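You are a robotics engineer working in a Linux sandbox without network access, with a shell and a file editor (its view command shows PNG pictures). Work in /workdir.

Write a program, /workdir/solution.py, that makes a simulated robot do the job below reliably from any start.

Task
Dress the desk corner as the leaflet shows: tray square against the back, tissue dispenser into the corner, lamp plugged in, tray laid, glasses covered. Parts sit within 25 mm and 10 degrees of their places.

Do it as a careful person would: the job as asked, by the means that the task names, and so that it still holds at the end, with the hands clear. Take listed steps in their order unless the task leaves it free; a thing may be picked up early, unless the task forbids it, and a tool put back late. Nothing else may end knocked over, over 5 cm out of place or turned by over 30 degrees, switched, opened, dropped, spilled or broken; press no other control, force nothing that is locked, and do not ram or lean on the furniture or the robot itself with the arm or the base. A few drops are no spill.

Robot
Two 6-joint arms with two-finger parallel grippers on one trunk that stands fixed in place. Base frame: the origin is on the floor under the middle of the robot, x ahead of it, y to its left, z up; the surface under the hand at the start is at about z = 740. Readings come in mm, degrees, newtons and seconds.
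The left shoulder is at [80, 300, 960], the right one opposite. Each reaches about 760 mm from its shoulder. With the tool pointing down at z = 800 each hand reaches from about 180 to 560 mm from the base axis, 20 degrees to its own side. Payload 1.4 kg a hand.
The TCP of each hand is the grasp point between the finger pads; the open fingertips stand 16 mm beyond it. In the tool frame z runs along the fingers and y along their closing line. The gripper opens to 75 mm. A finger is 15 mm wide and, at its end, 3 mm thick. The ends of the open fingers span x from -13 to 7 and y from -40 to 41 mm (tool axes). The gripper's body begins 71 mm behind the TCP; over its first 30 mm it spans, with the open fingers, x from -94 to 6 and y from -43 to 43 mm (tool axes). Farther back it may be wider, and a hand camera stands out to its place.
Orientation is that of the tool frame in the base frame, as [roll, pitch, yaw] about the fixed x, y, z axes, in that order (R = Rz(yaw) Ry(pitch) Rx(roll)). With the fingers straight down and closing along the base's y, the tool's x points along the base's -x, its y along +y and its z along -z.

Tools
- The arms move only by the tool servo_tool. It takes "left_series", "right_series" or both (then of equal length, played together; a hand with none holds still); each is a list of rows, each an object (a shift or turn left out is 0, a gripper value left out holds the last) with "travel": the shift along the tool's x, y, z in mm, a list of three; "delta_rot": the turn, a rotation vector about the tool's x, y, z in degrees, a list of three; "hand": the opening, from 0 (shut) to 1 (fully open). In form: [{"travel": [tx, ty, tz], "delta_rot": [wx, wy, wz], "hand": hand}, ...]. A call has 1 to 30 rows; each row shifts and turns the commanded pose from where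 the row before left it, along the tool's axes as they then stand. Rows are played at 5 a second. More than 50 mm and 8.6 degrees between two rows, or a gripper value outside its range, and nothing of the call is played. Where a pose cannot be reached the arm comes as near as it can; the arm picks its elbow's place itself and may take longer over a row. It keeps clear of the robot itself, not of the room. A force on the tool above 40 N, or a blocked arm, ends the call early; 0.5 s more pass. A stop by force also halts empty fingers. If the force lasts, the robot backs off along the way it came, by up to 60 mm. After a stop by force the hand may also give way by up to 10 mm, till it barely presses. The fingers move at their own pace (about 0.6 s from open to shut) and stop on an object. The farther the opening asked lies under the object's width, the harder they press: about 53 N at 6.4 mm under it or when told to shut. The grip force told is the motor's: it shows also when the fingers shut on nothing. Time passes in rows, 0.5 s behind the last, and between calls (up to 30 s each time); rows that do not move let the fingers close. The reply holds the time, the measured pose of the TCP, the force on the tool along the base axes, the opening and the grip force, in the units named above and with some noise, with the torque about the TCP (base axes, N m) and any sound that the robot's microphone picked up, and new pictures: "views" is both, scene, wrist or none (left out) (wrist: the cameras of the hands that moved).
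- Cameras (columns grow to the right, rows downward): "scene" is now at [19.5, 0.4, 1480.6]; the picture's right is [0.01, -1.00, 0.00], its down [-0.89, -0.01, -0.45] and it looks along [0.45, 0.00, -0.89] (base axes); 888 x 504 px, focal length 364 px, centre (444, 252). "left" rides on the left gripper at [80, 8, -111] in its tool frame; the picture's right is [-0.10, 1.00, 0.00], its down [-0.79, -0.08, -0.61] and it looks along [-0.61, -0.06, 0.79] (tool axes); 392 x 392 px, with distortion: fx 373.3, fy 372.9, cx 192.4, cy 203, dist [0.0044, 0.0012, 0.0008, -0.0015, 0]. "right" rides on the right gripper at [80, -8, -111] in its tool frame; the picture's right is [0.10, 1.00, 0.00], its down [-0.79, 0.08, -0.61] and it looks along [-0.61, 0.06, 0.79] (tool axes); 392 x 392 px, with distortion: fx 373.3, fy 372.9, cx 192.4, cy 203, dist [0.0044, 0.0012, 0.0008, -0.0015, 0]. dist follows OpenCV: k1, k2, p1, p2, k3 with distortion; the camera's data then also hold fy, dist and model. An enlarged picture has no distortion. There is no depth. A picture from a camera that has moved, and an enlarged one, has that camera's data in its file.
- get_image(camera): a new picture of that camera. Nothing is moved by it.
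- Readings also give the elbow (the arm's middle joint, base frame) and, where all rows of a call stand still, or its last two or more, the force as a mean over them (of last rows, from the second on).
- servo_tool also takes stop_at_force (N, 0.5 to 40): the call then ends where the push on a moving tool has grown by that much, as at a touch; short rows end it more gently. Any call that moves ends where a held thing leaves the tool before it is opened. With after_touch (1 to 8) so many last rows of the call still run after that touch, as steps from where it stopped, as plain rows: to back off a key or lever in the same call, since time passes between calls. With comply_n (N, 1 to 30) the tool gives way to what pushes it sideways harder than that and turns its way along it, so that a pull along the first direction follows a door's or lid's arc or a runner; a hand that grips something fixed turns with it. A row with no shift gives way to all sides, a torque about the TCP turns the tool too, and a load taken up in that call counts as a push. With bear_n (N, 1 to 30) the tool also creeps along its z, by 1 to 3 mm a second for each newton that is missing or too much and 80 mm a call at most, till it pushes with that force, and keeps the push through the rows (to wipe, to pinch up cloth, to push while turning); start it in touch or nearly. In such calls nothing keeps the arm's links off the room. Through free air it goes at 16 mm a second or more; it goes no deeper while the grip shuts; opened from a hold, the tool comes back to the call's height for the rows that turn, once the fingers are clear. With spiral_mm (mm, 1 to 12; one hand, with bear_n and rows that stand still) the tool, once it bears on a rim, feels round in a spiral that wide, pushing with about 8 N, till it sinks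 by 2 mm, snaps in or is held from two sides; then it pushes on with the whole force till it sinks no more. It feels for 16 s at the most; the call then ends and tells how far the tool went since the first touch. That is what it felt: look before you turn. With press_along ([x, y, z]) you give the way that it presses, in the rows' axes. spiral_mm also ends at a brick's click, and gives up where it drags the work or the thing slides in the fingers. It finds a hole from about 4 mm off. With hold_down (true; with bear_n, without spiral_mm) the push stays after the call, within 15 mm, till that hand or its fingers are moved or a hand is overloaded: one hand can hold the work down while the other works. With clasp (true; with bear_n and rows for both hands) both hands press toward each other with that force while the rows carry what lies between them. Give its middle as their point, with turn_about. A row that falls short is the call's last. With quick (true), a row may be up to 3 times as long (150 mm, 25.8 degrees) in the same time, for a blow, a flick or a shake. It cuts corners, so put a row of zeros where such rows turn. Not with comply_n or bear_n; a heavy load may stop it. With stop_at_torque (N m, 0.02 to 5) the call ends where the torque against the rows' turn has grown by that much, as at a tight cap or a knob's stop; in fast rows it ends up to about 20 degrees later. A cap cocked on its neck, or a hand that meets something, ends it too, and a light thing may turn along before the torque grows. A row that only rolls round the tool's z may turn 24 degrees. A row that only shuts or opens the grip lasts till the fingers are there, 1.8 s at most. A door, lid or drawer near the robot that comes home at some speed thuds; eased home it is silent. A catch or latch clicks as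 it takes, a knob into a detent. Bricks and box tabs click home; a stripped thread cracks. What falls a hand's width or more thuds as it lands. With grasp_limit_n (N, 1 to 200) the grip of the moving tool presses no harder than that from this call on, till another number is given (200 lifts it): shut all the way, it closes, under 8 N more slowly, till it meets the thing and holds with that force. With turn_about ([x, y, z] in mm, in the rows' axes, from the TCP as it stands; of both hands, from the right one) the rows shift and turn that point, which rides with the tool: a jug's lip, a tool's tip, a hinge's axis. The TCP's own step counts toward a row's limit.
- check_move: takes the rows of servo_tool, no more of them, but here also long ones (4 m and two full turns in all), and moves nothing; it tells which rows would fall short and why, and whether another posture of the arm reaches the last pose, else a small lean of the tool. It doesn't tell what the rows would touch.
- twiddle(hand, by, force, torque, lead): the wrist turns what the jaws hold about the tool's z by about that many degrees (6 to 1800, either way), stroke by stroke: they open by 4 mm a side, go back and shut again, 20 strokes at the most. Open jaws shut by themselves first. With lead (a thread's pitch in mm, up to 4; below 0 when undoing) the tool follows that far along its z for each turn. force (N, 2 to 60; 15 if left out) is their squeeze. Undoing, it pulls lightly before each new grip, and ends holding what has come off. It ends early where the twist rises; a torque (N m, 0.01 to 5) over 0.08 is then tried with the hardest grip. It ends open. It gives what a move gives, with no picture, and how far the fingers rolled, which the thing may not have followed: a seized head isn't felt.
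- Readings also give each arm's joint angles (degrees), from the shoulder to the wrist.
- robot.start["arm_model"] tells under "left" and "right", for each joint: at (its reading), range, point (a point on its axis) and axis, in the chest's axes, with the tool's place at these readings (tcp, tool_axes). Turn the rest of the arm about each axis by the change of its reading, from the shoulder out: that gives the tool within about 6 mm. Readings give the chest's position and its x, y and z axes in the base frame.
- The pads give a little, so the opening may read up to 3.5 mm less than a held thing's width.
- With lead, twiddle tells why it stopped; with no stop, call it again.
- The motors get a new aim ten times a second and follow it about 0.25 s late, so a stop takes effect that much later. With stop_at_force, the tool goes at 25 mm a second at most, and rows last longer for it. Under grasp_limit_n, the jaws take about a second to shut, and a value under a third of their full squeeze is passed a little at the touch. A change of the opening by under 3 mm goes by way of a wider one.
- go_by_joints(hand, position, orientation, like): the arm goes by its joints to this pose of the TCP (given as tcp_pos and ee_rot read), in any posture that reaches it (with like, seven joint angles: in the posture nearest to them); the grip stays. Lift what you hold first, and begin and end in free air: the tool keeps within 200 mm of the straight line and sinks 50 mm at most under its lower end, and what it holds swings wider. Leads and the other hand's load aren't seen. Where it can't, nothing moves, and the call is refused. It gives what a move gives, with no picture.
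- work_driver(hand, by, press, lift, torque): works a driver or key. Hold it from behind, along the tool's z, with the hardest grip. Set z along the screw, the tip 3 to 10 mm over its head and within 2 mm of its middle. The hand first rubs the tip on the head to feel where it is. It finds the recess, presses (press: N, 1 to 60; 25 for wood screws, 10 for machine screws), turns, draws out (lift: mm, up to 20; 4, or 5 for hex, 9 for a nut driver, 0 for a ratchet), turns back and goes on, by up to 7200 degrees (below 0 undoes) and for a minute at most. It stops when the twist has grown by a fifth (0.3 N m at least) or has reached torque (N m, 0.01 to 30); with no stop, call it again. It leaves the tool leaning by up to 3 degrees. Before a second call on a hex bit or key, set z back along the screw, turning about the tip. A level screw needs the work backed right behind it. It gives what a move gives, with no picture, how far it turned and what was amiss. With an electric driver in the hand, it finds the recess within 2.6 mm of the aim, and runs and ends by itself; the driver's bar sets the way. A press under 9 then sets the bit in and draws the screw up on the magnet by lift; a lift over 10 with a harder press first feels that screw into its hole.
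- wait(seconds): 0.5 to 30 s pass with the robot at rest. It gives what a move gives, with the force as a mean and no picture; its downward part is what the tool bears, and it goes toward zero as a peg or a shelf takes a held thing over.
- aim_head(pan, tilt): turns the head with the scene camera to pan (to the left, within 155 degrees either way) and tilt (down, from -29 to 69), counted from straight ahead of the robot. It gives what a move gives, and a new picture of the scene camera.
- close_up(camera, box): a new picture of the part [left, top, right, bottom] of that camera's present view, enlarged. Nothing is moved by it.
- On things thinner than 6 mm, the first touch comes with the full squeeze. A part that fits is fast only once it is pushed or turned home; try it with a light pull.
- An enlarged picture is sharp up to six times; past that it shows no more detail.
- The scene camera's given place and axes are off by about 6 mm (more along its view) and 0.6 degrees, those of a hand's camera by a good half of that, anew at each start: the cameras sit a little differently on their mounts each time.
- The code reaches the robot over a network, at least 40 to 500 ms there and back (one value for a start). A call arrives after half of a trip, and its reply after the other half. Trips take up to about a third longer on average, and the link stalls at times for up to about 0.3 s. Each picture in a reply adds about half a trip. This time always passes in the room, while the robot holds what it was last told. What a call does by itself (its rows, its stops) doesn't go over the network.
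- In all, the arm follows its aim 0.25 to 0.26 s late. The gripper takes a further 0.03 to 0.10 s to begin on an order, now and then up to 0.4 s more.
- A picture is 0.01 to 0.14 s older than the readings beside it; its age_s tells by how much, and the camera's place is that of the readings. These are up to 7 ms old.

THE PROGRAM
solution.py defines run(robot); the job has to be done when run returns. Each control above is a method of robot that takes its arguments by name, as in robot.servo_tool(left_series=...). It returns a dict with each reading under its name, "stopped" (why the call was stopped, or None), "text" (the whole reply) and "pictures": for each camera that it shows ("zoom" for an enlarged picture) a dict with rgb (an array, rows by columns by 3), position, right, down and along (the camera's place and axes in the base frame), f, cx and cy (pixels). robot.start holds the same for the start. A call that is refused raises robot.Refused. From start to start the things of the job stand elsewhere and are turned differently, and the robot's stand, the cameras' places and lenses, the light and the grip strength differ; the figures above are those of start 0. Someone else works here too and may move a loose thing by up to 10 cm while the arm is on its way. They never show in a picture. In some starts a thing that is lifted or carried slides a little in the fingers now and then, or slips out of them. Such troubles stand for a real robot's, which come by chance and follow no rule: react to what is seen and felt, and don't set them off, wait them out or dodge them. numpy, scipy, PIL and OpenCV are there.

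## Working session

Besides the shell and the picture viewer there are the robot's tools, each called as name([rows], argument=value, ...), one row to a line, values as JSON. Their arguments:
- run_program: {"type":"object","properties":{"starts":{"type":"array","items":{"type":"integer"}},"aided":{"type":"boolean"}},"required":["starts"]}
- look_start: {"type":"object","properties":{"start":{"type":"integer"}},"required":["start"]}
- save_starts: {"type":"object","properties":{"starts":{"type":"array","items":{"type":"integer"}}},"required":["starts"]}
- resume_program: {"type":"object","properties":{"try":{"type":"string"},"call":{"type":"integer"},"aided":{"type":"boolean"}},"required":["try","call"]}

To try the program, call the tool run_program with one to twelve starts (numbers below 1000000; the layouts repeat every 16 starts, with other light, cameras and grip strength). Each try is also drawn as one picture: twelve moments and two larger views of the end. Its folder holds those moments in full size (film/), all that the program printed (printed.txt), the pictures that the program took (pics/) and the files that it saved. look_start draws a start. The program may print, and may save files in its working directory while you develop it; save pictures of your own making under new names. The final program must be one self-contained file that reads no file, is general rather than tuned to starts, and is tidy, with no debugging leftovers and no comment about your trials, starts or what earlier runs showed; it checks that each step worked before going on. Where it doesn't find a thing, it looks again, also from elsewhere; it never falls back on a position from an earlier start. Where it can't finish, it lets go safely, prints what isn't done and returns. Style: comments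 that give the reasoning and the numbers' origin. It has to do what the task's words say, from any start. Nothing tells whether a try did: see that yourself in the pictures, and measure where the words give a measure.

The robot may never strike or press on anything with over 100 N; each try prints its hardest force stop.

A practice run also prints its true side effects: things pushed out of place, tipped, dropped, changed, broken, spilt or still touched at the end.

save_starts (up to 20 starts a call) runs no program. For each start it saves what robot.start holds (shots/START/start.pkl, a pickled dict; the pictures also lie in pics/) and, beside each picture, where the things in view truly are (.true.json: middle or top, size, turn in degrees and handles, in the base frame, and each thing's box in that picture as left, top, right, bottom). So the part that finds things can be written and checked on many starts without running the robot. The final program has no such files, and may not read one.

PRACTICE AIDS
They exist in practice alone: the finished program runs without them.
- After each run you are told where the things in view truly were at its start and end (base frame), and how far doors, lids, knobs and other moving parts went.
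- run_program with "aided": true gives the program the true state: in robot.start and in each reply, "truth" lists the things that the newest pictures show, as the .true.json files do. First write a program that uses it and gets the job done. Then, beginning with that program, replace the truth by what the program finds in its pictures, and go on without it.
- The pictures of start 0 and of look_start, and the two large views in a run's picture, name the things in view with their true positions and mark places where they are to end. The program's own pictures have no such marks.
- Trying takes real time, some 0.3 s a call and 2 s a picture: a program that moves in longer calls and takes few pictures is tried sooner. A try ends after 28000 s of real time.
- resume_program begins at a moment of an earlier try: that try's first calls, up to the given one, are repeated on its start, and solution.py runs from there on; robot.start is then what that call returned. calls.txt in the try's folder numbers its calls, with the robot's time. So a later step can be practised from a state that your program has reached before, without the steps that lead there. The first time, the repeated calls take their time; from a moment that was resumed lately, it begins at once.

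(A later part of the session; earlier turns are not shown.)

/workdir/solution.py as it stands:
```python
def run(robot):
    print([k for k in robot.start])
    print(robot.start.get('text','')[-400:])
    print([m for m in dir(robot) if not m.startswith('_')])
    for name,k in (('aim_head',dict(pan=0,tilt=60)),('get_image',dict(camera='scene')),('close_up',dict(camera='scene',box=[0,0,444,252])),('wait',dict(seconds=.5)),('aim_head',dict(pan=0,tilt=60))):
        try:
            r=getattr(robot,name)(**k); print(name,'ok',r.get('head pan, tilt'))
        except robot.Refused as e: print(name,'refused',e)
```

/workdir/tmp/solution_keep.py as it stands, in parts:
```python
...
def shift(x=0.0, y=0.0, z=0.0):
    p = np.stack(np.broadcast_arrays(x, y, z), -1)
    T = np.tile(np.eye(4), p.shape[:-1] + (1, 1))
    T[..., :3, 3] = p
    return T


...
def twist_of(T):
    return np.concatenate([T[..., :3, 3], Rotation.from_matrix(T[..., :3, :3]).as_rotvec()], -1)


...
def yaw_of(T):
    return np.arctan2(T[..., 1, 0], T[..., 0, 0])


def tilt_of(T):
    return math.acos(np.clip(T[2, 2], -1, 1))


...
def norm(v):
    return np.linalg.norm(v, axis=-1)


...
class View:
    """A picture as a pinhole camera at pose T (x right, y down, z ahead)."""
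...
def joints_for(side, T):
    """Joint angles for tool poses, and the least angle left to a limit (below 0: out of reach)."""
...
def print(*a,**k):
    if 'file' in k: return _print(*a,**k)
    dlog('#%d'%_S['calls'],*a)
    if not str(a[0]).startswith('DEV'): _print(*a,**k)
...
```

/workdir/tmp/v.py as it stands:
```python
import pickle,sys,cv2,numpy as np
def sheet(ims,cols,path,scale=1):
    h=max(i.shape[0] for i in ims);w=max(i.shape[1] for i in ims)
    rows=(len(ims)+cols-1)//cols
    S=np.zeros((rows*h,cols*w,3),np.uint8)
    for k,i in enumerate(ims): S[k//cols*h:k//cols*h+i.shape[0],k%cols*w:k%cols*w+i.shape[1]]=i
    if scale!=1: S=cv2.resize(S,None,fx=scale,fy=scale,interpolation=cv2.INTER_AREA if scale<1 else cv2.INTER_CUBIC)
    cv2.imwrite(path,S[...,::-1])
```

```bash
cd /workdir && cp tmp/solution_keep.py solution.py; cat > tmp/starts.py <<'EOF'
import pickle,glob,sys,numpy as np
np.set_printoptions(linewidth=200,suppress=True,precision=2)
lo=int(sys.argv[1]) if len(sys.argv)>1 else 0
for s in sorted(int(p.split('/')[-2]) for p in glob.glob('/workdir/shots/*/start.pkl')):
    if s<lo: continue
    S=pickle.load(open('/workdir/shots/%d/start.pkl'%s,'rb')); p=S['pictures'].get('scene')
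    print(s,S.get('head pan, tilt'),list(S['pictures']) if len(S['pictures'])!=3 else '',np.round(p['position']),np.round(p['along'],2),p['rgb'].shape[:2],round(p['f']),'dist' if 'dist' in p else '',np.round(S['left_tcp_pos']).astype(int),np.round(S['right_tcp_pos']).astype(int),round(S['chest position'][2]))
EOF
python3 tmp/starts.py
```

```text
0 [0.4, 63.3]  [  20.    0. 1481.] [ 0.45  0.   -0.89] (504, 888) 364  [ 307  298 1031] [ 312 -241 1032] 960
1 [23.1, 68.8]  [   7.   23. 1475.] [ 0.33  0.14 -0.93] (504, 888) 303  [ 243  123 1033] [ 277 -443 1031] 960
2 [-1.6, 58.9]  [  25.   -2. 1486.] [ 0.52 -0.01 -0.86] (504, 888) 336  [ 307  298 1032] [ 219 -509 1032] 960
3 [-0.6, 61.9]  [  21.   -1. 1482.] [ 0.47 -0.   -0.88] (504, 888) 406  [ 307  298 1031] [ 275 -188 1032] 960
4 [18.6, 64.4]  [  15.   20. 1479.] [ 0.41  0.14 -0.9 ] (504, 888) 414  [ 227  498 1030] [ 398 -300  884] 960
5 [5.6, 62.6]  [  20.    7. 1481.] [ 0.46  0.05 -0.89] (504, 888) 369  [ 315  301 1030] [ 235 -491 1031] 960
6 [3.4, 57.0]  [  27.    4. 1488.] [ 0.54  0.03 -0.84] (504, 888) 384  [ 307  300 1031] [ 211 -502 1030] 960
7 [9.1, 59.4]  [  23.   11. 1485.] [ 0.5   0.08 -0.86] (504, 888) 321  [ 306  298 1030] [ 241 -487 1031] 960
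8 [6.8, 58.5]  [  25.    8. 1486.] [ 0.52  0.06 -0.85] (504, 888) 350  [ 307  301 1031] [ 242 -480 1031] 960
9 [14.4, 66.0]  [  14.   15. 1478.] [ 0.39  0.1  -0.91] (504, 888) 317  [ 303  299 1030] [ 252 -106 1031] 960
10 [0.8, 62.6]  [  20.    1. 1482.] [ 0.46  0.01 -0.89] (504, 888) 341  [ 307  300 1031] [ 282 -178 1032] 960
11 [7.3, 64.2]  [  18.    8. 1480.] [ 0.43  0.06 -0.9 ] (504, 888) 347  [ 307  302 1031] [ 275 -188 1032] 960
12 [-5.6, 62.5]  [  20.   -6. 1482.] [ 0.46 -0.05 -0.89] (504, 888) 363  [ 306  298 1030] [ 314 -239 1032] 960
13 [8.8, 62.9]  [  19.   10. 1481.] [ 0.45  0.07 -0.89] (504, 888) 343  [ 247  118 1032] [ 307 -300  885] 960
14 [-11.0, 63.3]  [  18.  -12. 1480.] [ 0.44 -0.09 -0.89] (504, 888) 318  [ 306  300 1031] [ 310 -244 1032] 960
15 [-2.2, 58.2]  [  26.   -3. 1487.] [ 0.53 -0.02 -0.85] (504, 888) 315  [ 307  300 1032] [ 279 -184 1032] 960
28 None  [ -923. -2384.  1646.] [ 0.49  0.83 -0.27] (504, 888) 692  [ 306  300 1032] [ 234 -493 1032] 960
40 [12.7, 62.2]  [  19.   15. 1482.] [ 0.45  0.1  -0.88] (504, 888) 313  [ 307  301 1032] [ 286 -173 1032] 960
41 [9.2, 65.5]  [  16.   10. 1478.] [ 0.41  0.07 -0.91] (504, 888) 410  [ 306  299 1030] [ 247 -118 1032] 960
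42 None  [-1302. -2768.  1965.] [ 0.52  0.8  -0.31] (504, 888) 692  [ 307  300 1032] [ 250 -476 1032] 960
43 [3.2, 62.1]  [  21.    4. 1482.] [ 0.47  0.03 -0.88] (504, 888) 363  [ 306  300 1031] [ 275 -187 1032] 960
44 None  [-1369. -2650.  2122.] [ 0.53  0.76 -0.37] (504, 888) 692  [ 306  301 1030] [ 317 -236 1031] 960
45 [9.2, 63.6]  [  18.   10. 1480.] [ 0.44  0.07 -0.9 ] (504, 888) 384  [ 290  165 1031] [ 306 -300  884] 960
46 [-8.8, 64.1]  [  18.  -10. 1480.] [ 0.43 -0.07 -0.9 ] (504, 888) 358  [ 306  300 1030] [ 303 -250 1032] 960
47 [-4.0, 58.2]  [  26.   -5. 1487.] [ 0.53 -0.04 -0.85] (504, 888) 380  [ 250  109 1032] [ 286 -171 1032] 960
48 [1.7, 64.2]  [  18.    2. 1480.] [ 0.44  0.01 -0.9 ] (504, 888) 415  [ 307  300 1031] [ 273 -192 1032] 960
49 None  [ -821. -3375.  1713.] [ 0.34  0.91 -0.22] (504, 888) 692  [ 249  110 1032] [ 397 -302  884] 960
50 [-1.6, 58.9]  [  25.   -2. 1486.] [ 0.52 -0.01 -0.86] (504, 888) 372  [ 307  302 1032] [ 276 -187 1033] 960
51 [-3.0, 62.0]  [  21.   -4. 1482.] [ 0.47 -0.02 -0.88] (504, 888) 326  [ 306  301 1032] [ 236 -486 1032] 960
52 [15.7, 65.7]  [  14.   17. 1478.] [ 0.4   0.11 -0.91] (504, 888) 373  [ 316  236 1031] [ 398 -300  884] 960
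53 [6.5, 63.3]  [  19.    7. 1481.] [ 0.45  0.05 -0.89] (504, 888) 403  [ 315  300 1031] [ 236 -491 1031] 960
54 [-1.1, 56.8]  [  27.   -1. 1488.] [ 0.55 -0.01 -0.84] (504, 888) 404  [ 306  298 1031] [ 214 -505 1031] 960
55 [-2.5, 55.6]  [  29.   -3. 1490.] [ 0.56 -0.02 -0.83] (504, 888) 365  [ 306  298 1030] [ 241 -487 1030] 960
56 [7.1, 59.1]  [  24.    9. 1486.] [ 0.51  0.06 -0.86] (504, 888) 371  [ 307  300 1033] [ 241 -480 1033] 960
57 [12.6, 66.0]  [  14.   14. 1478.] [ 0.4   0.09 -0.91] (504, 888) 351  [ 251  107 1032] [ 397 -302  884] 960
58 [-0.9, 62.2]  [  21.   -1. 1482.] [ 0.47 -0.01 -0.88] (504, 888) 306  [ 307  300 1032] [ 250 -476 1031] 960
59 [7.7, 63.9]  [  18.    9. 1480.] [ 0.44  0.06 -0.9 ] (504, 888) 351  [ 306  298 1030] [ 315 -236 1031] 960
60 None  [-1285. -2838.  1958.] [ 0.5   0.81 -0.31] (504, 888) 692  [ 306  300 1032] [ 232 -490 1031] 960
61 [12.6, 58.0]  [  24.   16. 1487.] [ 0.52  0.12 -0.85] (504, 888) 321  [ 242  483 1031] [ 306 -302  884] 960
62 [-6.9, 64.2]  [  18.   -8. 1480.] [ 0.43 -0.05 -0.9 ] (504, 888) 417  [ 306  300 1030] [ 308 -246 1032] 960
63 [-3.3, 58.4]  [  25.   -4. 1486.] [ 0.52 -0.03 -0.85] (504, 888) 302  [ 307  300 1030] [ 247 -476 1030] 960
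64 [1.8, 64.0]  [  18.    2. 1480.] [ 0.44  0.01 -0.9 ] (504, 888) 417  [ 307  302 1032] [ 274 -191 1032] 960
65 [8.2, 63.5]  [  18.    9. 1480.] [ 0.44  0.06 -0.89] (504, 888) 337  [ 249  112 1032] [ 397 -302  884] 960
66 [6.1, 60.5]  [  22.    7. 1484.] [ 0.49  0.05 -0.87] (504, 888) 347  [ 307  298 1032] [ 217 -505 1032] 960
67 [-2.0, 62.0]  [  21.   -2. 1482.] [ 0.47 -0.02 -0.88] (504, 888) 398  [ 307  300 1033] [ 234 -485 1036] 960
68 [14.6, 63.9]  [  17.   16. 1480.] [ 0.43  0.11 -0.9 ] (504, 888) 328  [ 274  190 1033] [ 397 -301  884] 960
69 [4.3, 63.3]  [  19.    5. 1481.] [ 0.45  0.03 -0.89] (504, 888) 396  [ 315  298 1030] [ 234 -491 1032] 960
70 [-2.9, 57.5]  [  26.   -4. 1488.] [ 0.54 -0.03 -0.84] (504, 888) 304  [ 307  300 1032] [ 215 -510 1032] 960
71 [2.2, 57.8]  [  26.    3. 1487.] [ 0.53  0.02 -0.85] (504, 888) 390  [ 306  300 1029] [ 239 -483 1028] 960
72 [3.4, 61.0]  [  22.    4. 1483.] [ 0.48  0.03 -0.87] (504, 888) 348  [ 307  300 1032] [ 242 -481 1031] 960
73 [10.1, 66.0]  [  15.   11. 1478.] [ 0.4   0.07 -0.91] (504, 888) 383  [394 299 890] [ 397 -300  883] 960
74 [5.0, 62.9]  [  20.    6. 1481.] [ 0.45  0.04 -0.89] (504, 888) 390  [ 307  300 1030] [ 248 -475 1030] 960
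75 [6.1, 63.6]  [  19.    7. 1480.] [ 0.44  0.05 -0.9 ] (504, 888) 408  [ 306  302 1031] [ 272 -192 1032] 960
76 [-3.2, 61.7]  [  21.   -4. 1482.] [ 0.47 -0.03 -0.88] (504, 888) 371  [ 306  300 1032] [ 232 -490 1032] 960
77 [12.2, 63.6]  [  18.   14. 1480.] [ 0.43  0.09 -0.9 ] (504, 888) 400  [ 249  111 1032] [ 307 -300  884] 960
78 [-3.2, 63.4]  [  19.   -4. 1480.] [ 0.45 -0.03 -0.89] (504, 888) 367  [ 306  300 1031] [ 302 -253 1032] 960
79 [-1.9, 54.1]  [  30.   -2. 1492.] [ 0.59 -0.02 -0.81] (504, 888) 368  [ 307  300 1030] [ 247 -475 1030] 960
80 [-2.1, 62.9]  [  20.   -2. 1481.] [ 0.46 -0.02 -0.89] (504, 888) 317  [ 307  298 1032] [ 275 -282 1032] 960
81 [10.7, 64.4]  [  17.   12. 1479.] [ 0.42  0.08 -0.9 ] (504, 888) 412  [ 243  123 1033] [ 397 -301  884] 960
82 [5.9, 60.2]  [  23.    7. 1484.] [ 0.49  0.05 -0.87] (504, 888) 374  [ 307  301 1033] [ 280 -182 1033] 960
83 [-0.5, 61.8]  [  21.   -1. 1482.] [ 0.47 -0.   -0.88] (504, 888) 405  [ 307  301 1032] [ 235 -486 1033] 960
84 [20.0, 64.0]  [  14.   22. 1480.] [ 0.41  0.15 -0.9 ] (504, 888) 312  [ 238  132 1033] [ 398 -300  884] 960
85 [4.3, 60.3]  [  23.    5. 1484.] [ 0.49  0.04 -0.87] (504, 888) 308  [ 315  300 1030] [ 275 -189 1032] 960
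86 [-5.1, 58.1]  [  26.   -6. 1487.] [ 0.53 -0.05 -0.85] (504, 888) 320  [ 307  298 1031] [ 215 -506 1031] 960
87 None  [ -664. -3532.  1954.] [ 0.31  0.91 -0.28] (504, 888) 692  [ 306  302 1030] [ 238 -483 1030] 960
88 [6.9, 61.4]  [  21.    8. 1483.] [ 0.47  0.06 -0.88] (504, 888) 394  [ 308  300 1033] [ 241 -480 1033] 960
89 [20.1, 64.1]  [  14.   22. 1480.] [ 0.41  0.15 -0.9 ] (504, 888) 326  [394 301 890] [ 397 -302  884] 960
90 [13.5, 65.9]  [  14.   14. 1478.] [ 0.4   0.1  -0.91] (504, 888) 306  [398 302 884] [ 397 -300  884] 960
91 [5.0, 63.4]  [  19.    6. 1480.] [ 0.45  0.04 -0.89] (504, 888) 413  [ 307  300 1031] [ 308 -245 1032] 960
92 [-2.2, 61.4]  [  22.   -3. 1483.] [ 0.48 -0.02 -0.88] (504, 888) 351  [ 306  300 1031] [ 281 -180 1032] 960
93 [6.1, 64.8]  [  17.    7. 1479.] [ 0.42  0.04 -0.9 ] (504, 888) 368  [ 282  180 1032] [ 306 -300  884] 960
94 [-9.8, 64.7]  [  17.  -11. 1479.] [ 0.42 -0.07 -0.9 ] (504, 888) 313  [ 306  298 1031] [ 288 -269 1032] 960
95 [-1.2, 54.6]  [  30.   -2. 1491.] [ 0.58 -0.01 -0.81] (504, 888) 348  [ 307  300 1031] [ 246 -475 1031] 960
96 [3.8, 64.5]  [  18.    4. 1479.] [ 0.43  0.03 -0.9 ] (504, 888) 302  [ 307  302 1032] [ 272 -194 1032] 960
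97 [9.0, 64.2]  [  17.   10. 1480.] [ 0.43  0.07 -0.9 ] (504, 888) 377  [ 289  166 1032] [ 278 -442 1031] 960
98 [1.8, 58.9]  [  25.    2. 1486.] [ 0.52  0.02 -0.86] (504, 888) 386  [ 307  300 1032] [ 219 -509 1032] 960
```

```bash
cd /workdir && python3 -c "
import cv2,numpy as np
ims=[cv2.imread('shots/%d/pics/000_scene.png'%s) for s in (28,42,44,49,60,87)]
for im,s in zip(ims,(28,42,44,49,60,87)): cv2.putText(im,str(s),(5,25),0,.9,(0,255,255),2)
cv2.imwrite('tmp/a.png',np.vstack([np.hstack(ims[i:i+2]) for i in (0,2,4)]))"; cat shots/28/pics/000_scene.json; echo; cat shots/87/pics/000_scene.true.json | head -c 1500; python3 -c "
import pickle
S=pickle.load(open('/workdir/shots/28/start.pkl','rb')); print(S['text'][:600]); print({k:v for k,v in S['pictures']['scene'].items() if k!='rgb'})"
```

```text
{"position": [-923.0, -2384.3, 1646.3], "right": [0.8596, -0.5109, 0.0], "down": [-0.1393, -0.2344, -0.9621], "along": [0.4915, 0.8271, -0.2727], "f": 692.4, "cx": 444.0, "cy": 252.0, "age_s": 0.022}
{"time_s": 0.0, "things": [{"name": "guest tray", "centre": [461.0, -4.0, 749.0], "size": [328.0, 267.0, 18.0], "yaw": -86.0, "tilt": 0, "foot_top_z": [740.0, 758.0], "box": [401, 269, 464, 293]}, {"name": "tissue dispenser", "centre": [410.0, 266.0, 769.0], "size": [228.0, 108.0, 58.0], "yaw": -6.0, "tilt": 0, "foot_top_z": [740.0, 798.0], "box": [390, 258, 431, 273]}, {"name": "mini water bottle", "centre": [422.0, -263.0, 808.0], "size": [49.0, 49.0, 137.0], "yaw": -46.0, "tilt": 0, "foot_top_z": [740.0, 877.0], "box": [435, 272, 445, 298]}, {"name": "small tumbler", "centre": [572.0, -278.0, 781.0], "size": [54.0, 53.0, 82.0], "yaw": -147.0, "tilt": 0, "foot_top_z": [740.0, 822.0], "box": [463, 279, 473, 297]}, {"name": "glass cover", "centre": [320.0, -305.0, 748.0], "size":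 [61.0, 60.0, 17.0], "yaw": -116.0, "tilt": 0, "foot_top_z": [740.0, 757.0], "box": [418, 297, 430, 304]}, {"name": "mini water bottle", "centre": [450.0, -479.0, 808.0], "size": [49.0, 49.0, 137.0], "yaw": -89.0, "tilt": 0, "foot_top_z": [740.0, 877.0], "box": [454, 284, 464, 312]}, {"name": "small tumbler", "centre": [464.0, -402.0, 781.0], "size": [54.0, 53.0, 82.0], "yaw": -76.0, "tilt": 0, "foot_top_z": [740.0, 822.0], "box": [451, 289, 462, 306]}, {"name": "glass cover", "centre": [315.0, -436.0, 748.0], "size": [61.0, 60.0, 17.0], "yaw": 176.0, "tilt": 0, "foot_top_z": [740.0, 757.0], "box": [425, 305, 437, 313]}, {"name": "television handset", "centre": [456.0, 550.0, 749.0], "size": [42.0, 17time_s: 0.0
left_tcp_pos: [305.9, 299.6, 1031.9]
left_ee_rot: [-179.6, -0.1, 179.9]
left_wrist_force: [-0.7, 0.5, -0.6]
left_wrist_torque: [0.0, 0.0, -0.04]
left_grip_width: 74.9
left_grasp_force: 0.1
left_joint angles: [-0.2, 4.9, 0.0, 87.6, 87.5, 89.6, -0.2]
left_elbow: [103.0, 300.1, 1223.0]
right_tcp_pos: [234.1, -492.9, 1032.3]
right_ee_rot: [-179.2, 0.1, 179.9]
right_wrist_force: [0.1, 0.0, -0.7]
right_wrist_torque: [-0.01, 0.04, 0.0]
right_grip_width: 74.9
right_grasp_force: 0.1
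right_joint angles: [-41.2, 4.6, 0.0, 87.9, 86.9, 90.6, -41.1]
right_elbow: [91.0, -327.0, 1222.9]
chest posi
{'position': array([ -923. , -2384.3,  1646.3]), 'right': array([ 0.8596, -0.5109,  0.    ]), 'down': array([-0.1393, -0.2344, -0.9621]), 'along': array([ 0.4915,  0.8271, -0.2727]), 'f': 692.4, 'cx': 444.0, 'cy': 252.0, 'age_s': 0.022}
```

View /workdir/tmp/a.png

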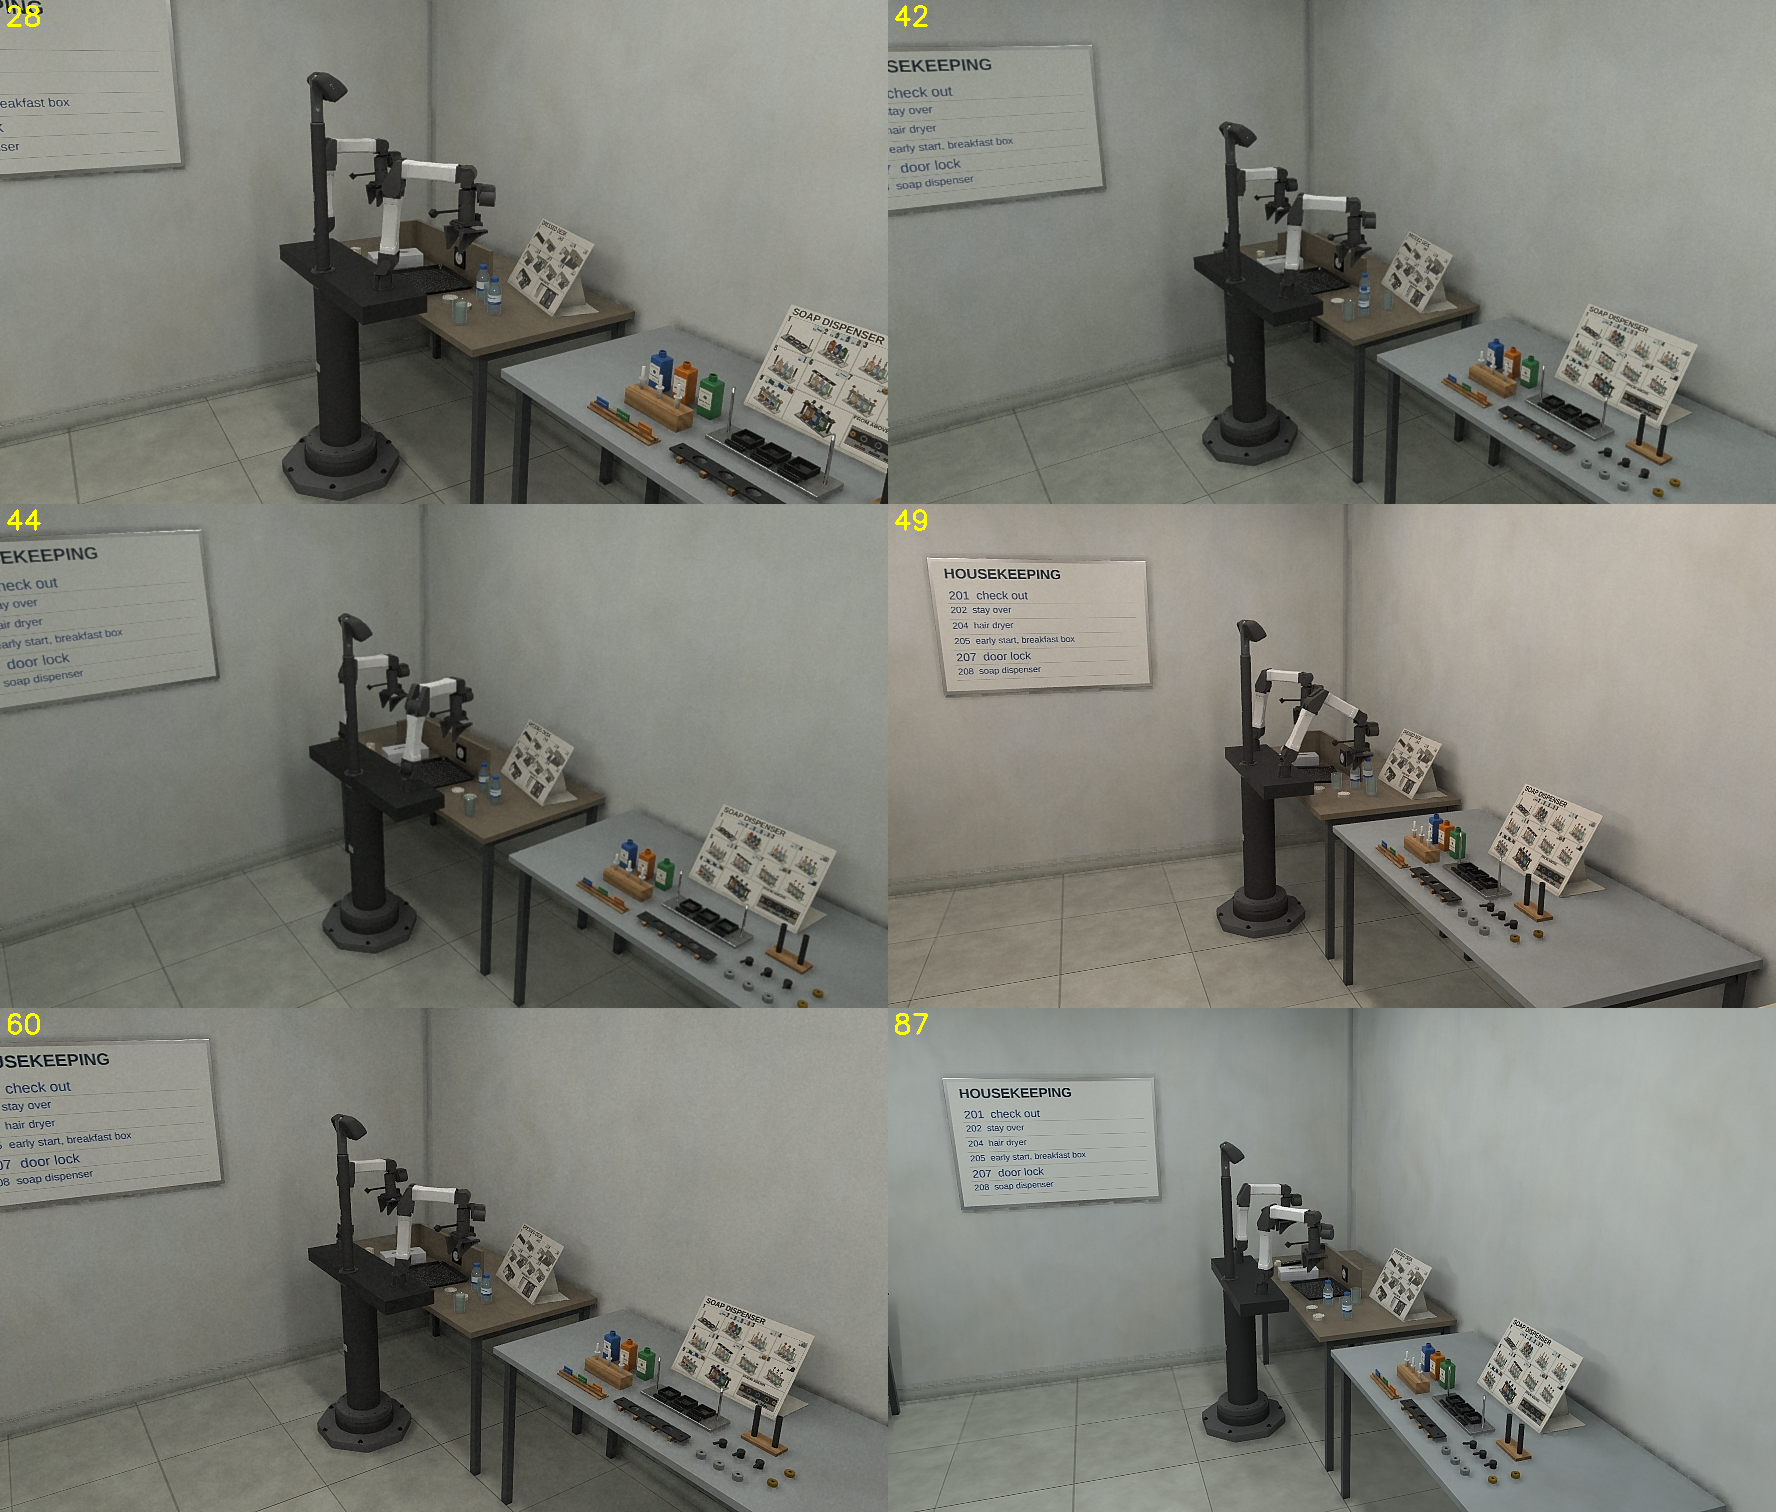

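save_starts(starts=[1000,1001,1002,1003,1004,1005,1006,1007,1008,1009,1010,1011,1012,1013,1014,1015,1016,1017,1018,1019])

```text
shots/1000: start.pkl, pics/000_scene.true.json, pics/000_right.true.json, pics/000_left.true.json
shots/1001: start.pkl, pics/000_scene.true.json, pics/000_right.true.json, pics/000_left.true.json
shots/1002: start.pkl, pics/000_scene.true.json, pics/000_right.true.json, pics/000_left.true.json
shots/1003: start.pkl, pics/000_scene.true.json, pics/000_right.true.json, pics/000_left.true.json
shots/1004: start.pkl, pics/000_scene.true.json, pics/000_right.true.json, pics/000_left.true.json
shots/1005: start.pkl, pics/000_scene.true.json, pics/000_right.true.json, pics/000_left.true.json
shots/1006: start.pkl, pics/000_scene.true.json, pics/000_right.true.json, pics/000_left.true.json
shots/1007: start.pkl, pics/000_scene.true.json, pics/000_right.true.json, pics/000_left.true.json
shots/1008: start.pkl, pics/000_scene.true.json, pics/000_right.true.json, pics/000_left.true.json
shots/1009: start.pkl, pics/000_scene.true.json, pics/000_right.true.json, pics/000_left.true.json
shots/1010: start.pkl, pics/000_scene.true.json, pics/000_right.true.json, pics/000_left.true.json
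shots/1011: start.pkl, pics/000_scene.true.json, pics/000_right.true.json, pics/000_left.true.json
shots/1012: start.pkl, pics/000_scene.true.json, pics/000_right.true.json, pics/000_left.true.json
shots/1013: start.pkl, pics/000_scene.true.json, pics/000_right.true.json, pics/000_left.true.json
shots/1014: start.pkl, pics/000_scene.true.json, pics/000_right.true.json, pics/000_left.true.json
shots/1015: start.pkl, pics/000_scene.true.json, pics/000_right.true.json, pics/000_left.true.json
shots/1016: start.pkl, pics/000_scene.true.json, pics/000_right.true.json, pics/000_left.true.json
shots/1017: start.pkl, pics/000_scene.true.json, pics/000_right.true.json, pics/000_left.true.json
shots/1018: start.pkl, pics/000_scene.true.json, pics/000_right.true.json, pics/000_left.true.json
shots/1019: start.pkl, pics/000_scene.true.json, pics/000_right.true.json, pics/000_left.true.json
```

save_starts(starts=[500020,500021,500022,500023,500024,500025,500026,500027,500028,500029,500030,500031,500032,500033,500034,500035,500036,500037,500038,500039])

```text
shots/500020: start.pkl, pics/000_scene.true.json, pics/000_right.true.json, pics/000_left.true.json
shots/500021: start.pkl, pics/000_scene.true.json, pics/000_right.true.json, pics/000_left.true.json
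shots/500022: start.pkl, pics/000_scene.true.json, pics/000_right.true.json, pics/000_left.true.json
shots/500023: start.pkl, pics/000_scene.true.json, pics/000_right.true.json, pics/000_left.true.json
shots/500024: start.pkl, pics/000_scene.true.json, pics/000_right.true.json, pics/000_left.true.json
shots/500025: start.pkl, pics/000_scene.true.json, pics/000_right.true.json, pics/000_left.true.json
shots/500026: start.pkl, pics/000_scene.true.json, pics/000_right.true.json, pics/000_left.true.json
shots/500027: start.pkl, pics/000_scene.true.json, pics/000_right.true.json, pics/000_left.true.json
shots/500028: start.pkl, pics/000_scene.true.json, pics/000_right.true.json, pics/000_left.true.json
shots/500029: start.pkl, pics/000_scene.true.json, pics/000_right.true.json, pics/000_left.true.json
shots/500030: start.pkl, pics/000_scene.true.json, pics/000_right.true.json, pics/000_left.true.json
shots/500031: start.pkl, pics/000_scene.true.json, pics/000_right.true.json, pics/000_left.true.json
shots/500032: start.pkl, pics/000_scene.true.json, pics/000_right.true.json, pics/000_left.true.json
shots/500033: start.pkl, pics/000_scene.true.json, pics/000_right.true.json, pics/000_left.true.json
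shots/500034: start.pkl, pics/000_scene.true.json, pics/000_right.true.json, pics/000_left.true.json
shots/500035: start.pkl, pics/000_scene.true.json, pics/000_right.true.json, pics/000_left.true.json
shots/500036: start.pkl, pics/000_scene.true.json, pics/000_right.true.json, pics/000_left.true.json
shots/500037: start.pkl, pics/000_scene.true.json, pics/000_right.true.json, pics/000_left.true.json
shots/500038: start.pkl, pics/000_scene.true.json, pics/000_right.true.json, pics/000_left.true.json
shots/500039: start.pkl, pics/000_scene.true.json, pics/000_right.true.json, pics/000_left.true.json
```

save_starts(starts=[100,101,102,103,104,105,106,107,108,109,110,111,112,113,114,115,116,117,118,119])

```text
shots/100: start.pkl, pics/000_scene.true.json, pics/000_right.true.json, pics/000_left.true.json
shots/101: start.pkl, pics/000_scene.true.json, pics/000_right.true.json, pics/000_left.true.json
shots/102: start.pkl, pics/000_scene.true.json, pics/000_right.true.json, pics/000_left.true.json
shots/103: start.pkl, pics/000_scene.true.json, pics/000_right.true.json, pics/000_left.true.json
shots/104: start.pkl, pics/000_scene.true.json, pics/000_right.true.json, pics/000_left.true.json
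shots/105: start.pkl, pics/000_scene.true.json, pics/000_right.true.json, pics/000_left.true.json
shots/106: start.pkl, pics/000_scene.true.json, pics/000_right.true.json, pics/000_left.true.json
shots/107: start.pkl, pics/000_scene.true.json, pics/000_right.true.json, pics/000_left.true.json
shots/108: start.pkl, pics/000_scene.true.json, pics/000_right.true.json, pics/000_left.true.json
shots/109: start.pkl, pics/000_scene.true.json, pics/000_right.true.json, pics/000_left.true.json
shots/110: start.pkl, pics/000_scene.true.json, pics/000_right.true.json, pics/000_left.true.json
shots/111: start.pkl, pics/000_scene.true.json, pics/000_right.true.json, pics/000_left.true.json
shots/112: start.pkl, pics/000_scene.true.json, pics/000_right.true.json, pics/000_left.true.json
shots/113: start.pkl, pics/000_scene.true.json, pics/000_right.true.json, pics/000_left.true.json
shots/114: start.pkl, pics/000_scene.true.json, pics/000_right.true.json, pics/000_left.true.json
shots/115: start.pkl, pics/000_scene.true.json, pics/000_right.true.json, pics/000_left.true.json
shots/116: start.pkl, pics/000_scene.true.json, pics/000_right.true.json, pics/000_left.true.json
shots/117: start.pkl, pics/000_scene.true.json, pics/000_right.true.json, pics/000_left.true.json
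shots/118: start.pkl, pics/000_scene.true.json, pics/000_right.true.json, pics/000_left.true.json
shots/119: start.pkl, pics/000_scene.true.json, pics/000_right.true.json, pics/000_left.true.json
```

save_starts(starts=[120,121,122,123,124,125,126,127,128,129,130,131,132,133,134,135,136,137,138,139])

```text
shots/120: start.pkl, pics/000_scene.true.json, pics/000_right.true.json, pics/000_left.true.json
shots/121: start.pkl, pics/000_scene.true.json, pics/000_right.true.json, pics/000_left.true.json
shots/122: start.pkl, pics/000_scene.true.json, pics/000_right.true.json, pics/000_left.true.json
shots/123: start.pkl, pics/000_scene.true.json, pics/000_right.true.json, pics/000_left.true.json
shots/124: start.pkl, pics/000_scene.true.json, pics/000_right.true.json, pics/000_left.true.json
shots/125: start.pkl, pics/000_scene.true.json, pics/000_right.true.json, pics/000_left.true.json
shots/126: start.pkl, pics/000_scene.true.json, pics/000_right.true.json, pics/000_left.true.json
shots/127: start.pkl, pics/000_scene.true.json, pics/000_right.true.json, pics/000_left.true.json
shots/128: start.pkl, pics/000_scene.true.json, pics/000_right.true.json, pics/000_left.true.json
shots/129: start.pkl, pics/000_scene.true.json, pics/000_right.true.json, pics/000_left.true.json
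shots/130: start.pkl, pics/000_scene.true.json, pics/000_right.true.json, pics/000_left.true.json
shots/131: start.pkl, pics/000_scene.true.json, pics/000_right.true.json, pics/000_left.true.json
shots/132: start.pkl, pics/000_scene.true.json, pics/000_right.true.json, pics/000_left.true.json
shots/133: start.pkl, pics/000_scene.true.json, pics/000_right.true.json, pics/000_left.true.json
shots/134: start.pkl, pics/000_scene.true.json, pics/000_right.true.json, pics/000_left.true.json
shots/135: start.pkl, pics/000_scene.true.json, pics/000_right.true.json, pics/000_left.true.json
shots/136: start.pkl, pics/000_scene.true.json, pics/000_right.true.json, pics/000_left.true.json
shots/137: start.pkl, pics/000_scene.true.json, pics/000_right.true.json, pics/000_left.true.json
shots/138: start.pkl, pics/000_scene.true.json, pics/000_right.true.json, pics/000_left.true.json
shots/139: start.pkl, pics/000_scene.true.json, pics/000_right.true.json, pics/000_left.true.json
```

```bash
cd /workdir && cat > tmp/starts.py <<'EOF'
import sys; sys.path.insert(0,'/workdir/tmp')
from off import *
rows=[];keys=Counter();poses=[]
for s in sorted(int(p.split('/')[-2]) for p in glob.glob('/workdir/shots/*/start.pkl')):
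    S=pickle.load(open('/workdir/shots/%d/start.pkl'%s,'rb')); p=S['pictures'].get('scene')
    keys[(len(S),tuple((k,v['rgb'].shape,'dist' in v) for k,v in S['pictures'].items()))]+=1
    if 'head pan, tilt' not in S or norm(p['position']-(20,0,1480))>40: print(s,s%16,S.get('head pan, tilt'),np.round(p['position']),round(p['f']))
    r=[]
    for side in SIDES:
        T=shift(*S[side+'_tcp_pos']); T[:3,:3]=Rotation.from_euler('xyz',S[side+'_ee_rot'],degrees=True).as_matrix()
        c=S['pictures'][side]; M=inv(T)@View(c).T
        q=joints_for(side,T)[0]/DEG; j=np.array(S[side+'_joint angles'])
        r+=[*M[:3,3],*(twist_of(M)[3:]/DEG),c['f'],c['cx'],c['cy'],c['dist'][0]*100,np.abs(np.abs(q[[0,1]])-np.abs(j[[0,1]])).max()]
        poses.append([*T[:3,3],tilt_of(T)/DEG,S[side+'_grip_width']])
    rows.append(r+[*S['chest position'],p['rgb'].mean()])
R=np.array(rows); print(keys); print(R.min(0)); print(R.max(0)); P=np.array(poses); print(P.min(0),P.max(0)); print(len(R))
EOF
python3 tmp/starts.py
```

```text
28 12 None [ -923. -2384.  1646.] 692
42 10 None [-1302. -2768.  1965.] 692
44 12 None [-1369. -2650.  2122.] 692
49 1 None [ -821. -3375.  1713.] 692
60 12 None [-1285. -2838.  1958.] 692
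87 7 None [ -664. -3532.  1954.] 692
1002 10 None [-1251. -2813.  2049.] 692
1010 2 None [ -825. -3406.  1793.] 692
Counter({(24, (('scene', (504, 888, 3), False), ('right', (392, 392, 3), True), ('left', (392, 392, 3), True))): 148, (23, (('scene', (504, 888, 3), False), ('right', (392, 392, 3), True), ('left', (392, 392, 3), True))): 8})
[  79.5    6.8 -111.   -28.6  -31.5   91.6  373.3  192.4  203.     0.4    0.    79.4   -8.5 -110.9  -30.7  -27.9   80.9  373.3  192.4  203.     0.4    0.    -0.3   -0.3  959.7   83.5]
[  81.5    9.  -109.   -28.3  -31.2   91.9  373.3  192.4  203.     0.4    0.1   82.2   -7.4 -109.2  -30.4  -27.5   81.3  373.3  192.4  203.     0.4    0.1    0.3    0.3  960.3  137.4]
[ 211.4 -510.3  883.4  177.3   74.9] [ 398.4  498.1 1035.6  179.9   75.2]
156
```

```bash
cd /workdir
cp -r src tmp/src_bak_037
cat > tmp/q.py <<'EOF'
import sys,pickle; sys.path.insert(0,'/workdir/tmp')
from off import *
E=[]
for r in sorted(glob.glob('/workdir/runs/03[167]_*')):
    fs=sorted(glob.glob(r+'/g*.pkl'))
    if not fs: continue
    e={}
    for f in fs[::-1]:
        G=pickle.load(open(f,'rb')); e.setdefault(G['arm']['side'],G['arm']['errors'])
        if len(e)==2: break
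    S=pickle.load(open(fs[0],'rb'))['state']
    L=S[1][1]
    sz=np.array([t[2] for t in ERROR_TERMS])
    print(r[-11:],'leaflet',None if L is None else (inv(S[0][1])@L)[:2,3].round(),'' if L is None else round(yaw_of(L)/DEG),[(e[s][1:7]*sz[:6]*(1,1,1,57,57,57)).round(1).tolist() for s in SIDES])
    E.append(np.r_[e['left'][1:7],e['right'][1:7]])
E=np.array(E); print(E.mean(0),E.std(0)); print([np.corrcoef(E[:,k],E[:,k+6])[0,1].round(2) for k in range(6)])
EOF
python3 tmp/q.py
```

```text
031_start16 leaflet None  [[10.8, -1.2, -1.7, 0.1, -1.2, -0.3], [3.2, 4.3, -1.5, 0.1, -0.6, 0.2]]
031_start17 leaflet [ 221. -388.] -1 [[14.5, -2.0, -3.1, -0.2, -1.1, 0.4], [-1.8, -2.3, -0.3, -0.1, -0.5, -0.3]]
031_start18 leaflet [ 149. -367.] -2 [[8.6, -1.5, -0.6, -0.2, -0.2, -0.4], [6.7, -3.0, -0.9, 0.3, -0.6, 0.4]]
031_start19 leaflet [ 171. -403.] 15 [[5.1, -2.1, -1.1, -0.0, -1.1, -0.0], [-3.4, -2.4, -1.2, 0.1, -1.1, 0.2]]
031_start20 leaflet [ 182. -383.] -3 [[9.0, -0.9, -1.9, 0.1, -1.5, -0.1], [5.3, -0.7, -1.6, -0.1, -0.6, -0.1]]
031_start21 leaflet [ 163. -409.] 7 [[24.3, 0.4, -1.4, 0.4, -0.9, 0.4], [-2.3, -3.9, -1.2, -0.1, -1.2, 0.2]]
031_start22 leaflet [ 170. -396.] -8 [[8.5, -0.2, -1.1, 0.2, -1.2, -0.2], [-9.4, -3.7, -0.5, -0.1, -1.4, 0.0]]
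031_start23 leaflet [ 172. -393.] 2 [[0.7, -2.0, -0.7, -0.1, -0.5, -0.3], [-1.1, -2.3, -0.3, 0.0, -1.0, 0.1]]
036_start22 leaflet [ 170. -396.] -8 [[8.4, -0.7, -1.7, 0.2, -1.3, -0.2], [-10.0, -3.9, -1.1, -0.1, -1.4, 0.0]]
036_start23 leaflet [ 172. -393.] 2 [[0.7, -2.3, -0.8, -0.1, -0.5, -0.3], [-1.5, -3.1, -0.2, -0.0, -1.2, 0.2]]
036_start24 leaflet [ 203. -378.] 5 [[13.7, -2.3, -1.6, -0.2, -0.8, -0.3], [5.1, -8.2, -1.2, -0.2, -0.5, -0.7]]
036_start25 leaflet [ 183. -346.] 3 [[-12.9, 0.8, 0.8, -0.0, -0.6, -0.3], [1.9, -0.9, -0.7, 0.1, -0.8, -0.3]]
036_start26 leaflet [ 183. -409.] -11 [[12.4, -1.3, -1.0, 0.4, -0.6, -0.1], [0.9, 2.9, -1.2, 0.3, -0.2, 0.8]]
036_start27 leaflet [ 165. -419.] -4 [[5.9, 1.3, -1.0, 0.0, -1.1, 0.3], [-10.8, -0.7, -1.0, -0.2, -0.9, 0.1]]
037_start29 leaflet [ 183. -349.] 8 [[-7.6, -0.5, 1.0, 0.0, -1.1, -0.1], [1.1, -1.1, -1.0, -0.1, -0.6, -0.2]]
037_start30 leaflet [ 161. -329.] 2 [[-8.7, 0.3, -0.4, -0.1, -1.0, 0.0], [-12.4, 0.5, -0.0, -0.2, -1.3, 0.1]]
037_start31 leaflet [ 219. -366.] 4 [[11.0, 1.9, -1.9, -0.0, -0.6, 0.1], [-5.7, -0.6, -0.9, -0.1, -0.7, -0.3]]
037_start32 leaflet [ 175. -329.] 8 [[10.9, -2.4, -1.6, 0.1, -1.0, -0.3], [3.0, 4.4, -1.7, 0.1, -0.7, 0.0]]
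037_start33 leaflet [ 221. -388.] -1 [[14.4, -2.5, -2.8, -0.1, -0.9, 0.5], [-1.6, -2.8, -1.5, -0.0, -0.6, -0.3]]
037_start34 leaflet [ 150. -367.] -2 [[9.2, -2.1, -0.8, -0.1, -0.3, -0.4], [6.7, -3.4, -2.0, 0.2, -0.6, 0.5]]
037_start35 leaflet [ 170. -403.] 15 [[4.8, -2.3, -0.9, -0.1, -1.2, -0.3], [-3.5, -3.2, -1.2, 0.1, -1.0, 0.4]]
037_start36 leaflet [ 181. -381.] -3 [[7.8, -1.1, -2.4, 0.1, -1.5, -0.1], [3.6, -0.9, -1.5, 0.0, -0.6, -0.2]]
037_start37 leaflet [ 162. -409.] 8 [[22.9, 0.2, -1.9, 0.3, -1.1, 0.5], [-3.5, -5.0, -1.4, -0.1, -1.2, 0.3]]
037_start38 leaflet [ 169. -396.] -8 [[9.1, -0.3, -1.5, 0.2, -1.1, -0.3], [-10.0, -3.1, -1.1, -0.1, -1.4, -0.1]]
037_start39 leaflet [ 173. -394.] 2 [[1.2, 0.2, 0.0, -0.1, -0.6, -0.4], [-0.8, -1.5, -0.5, -0.0, -1.0, 0.2]]
[ 0.9 -0.3 -0.6  0.1 -0.9 -0.2 -0.2 -0.5 -0.5 -0.  -0.9  0.1] [1.  0.4 0.5 0.5 0.3 0.6 0.6 0.8 0.2 0.4 0.3 0.7]
[np.float64(0.1), np.float64(0.09), np.float64(0.31), np.float64(0.01), np.float64(0.16), np.float64(-0.14)]
```

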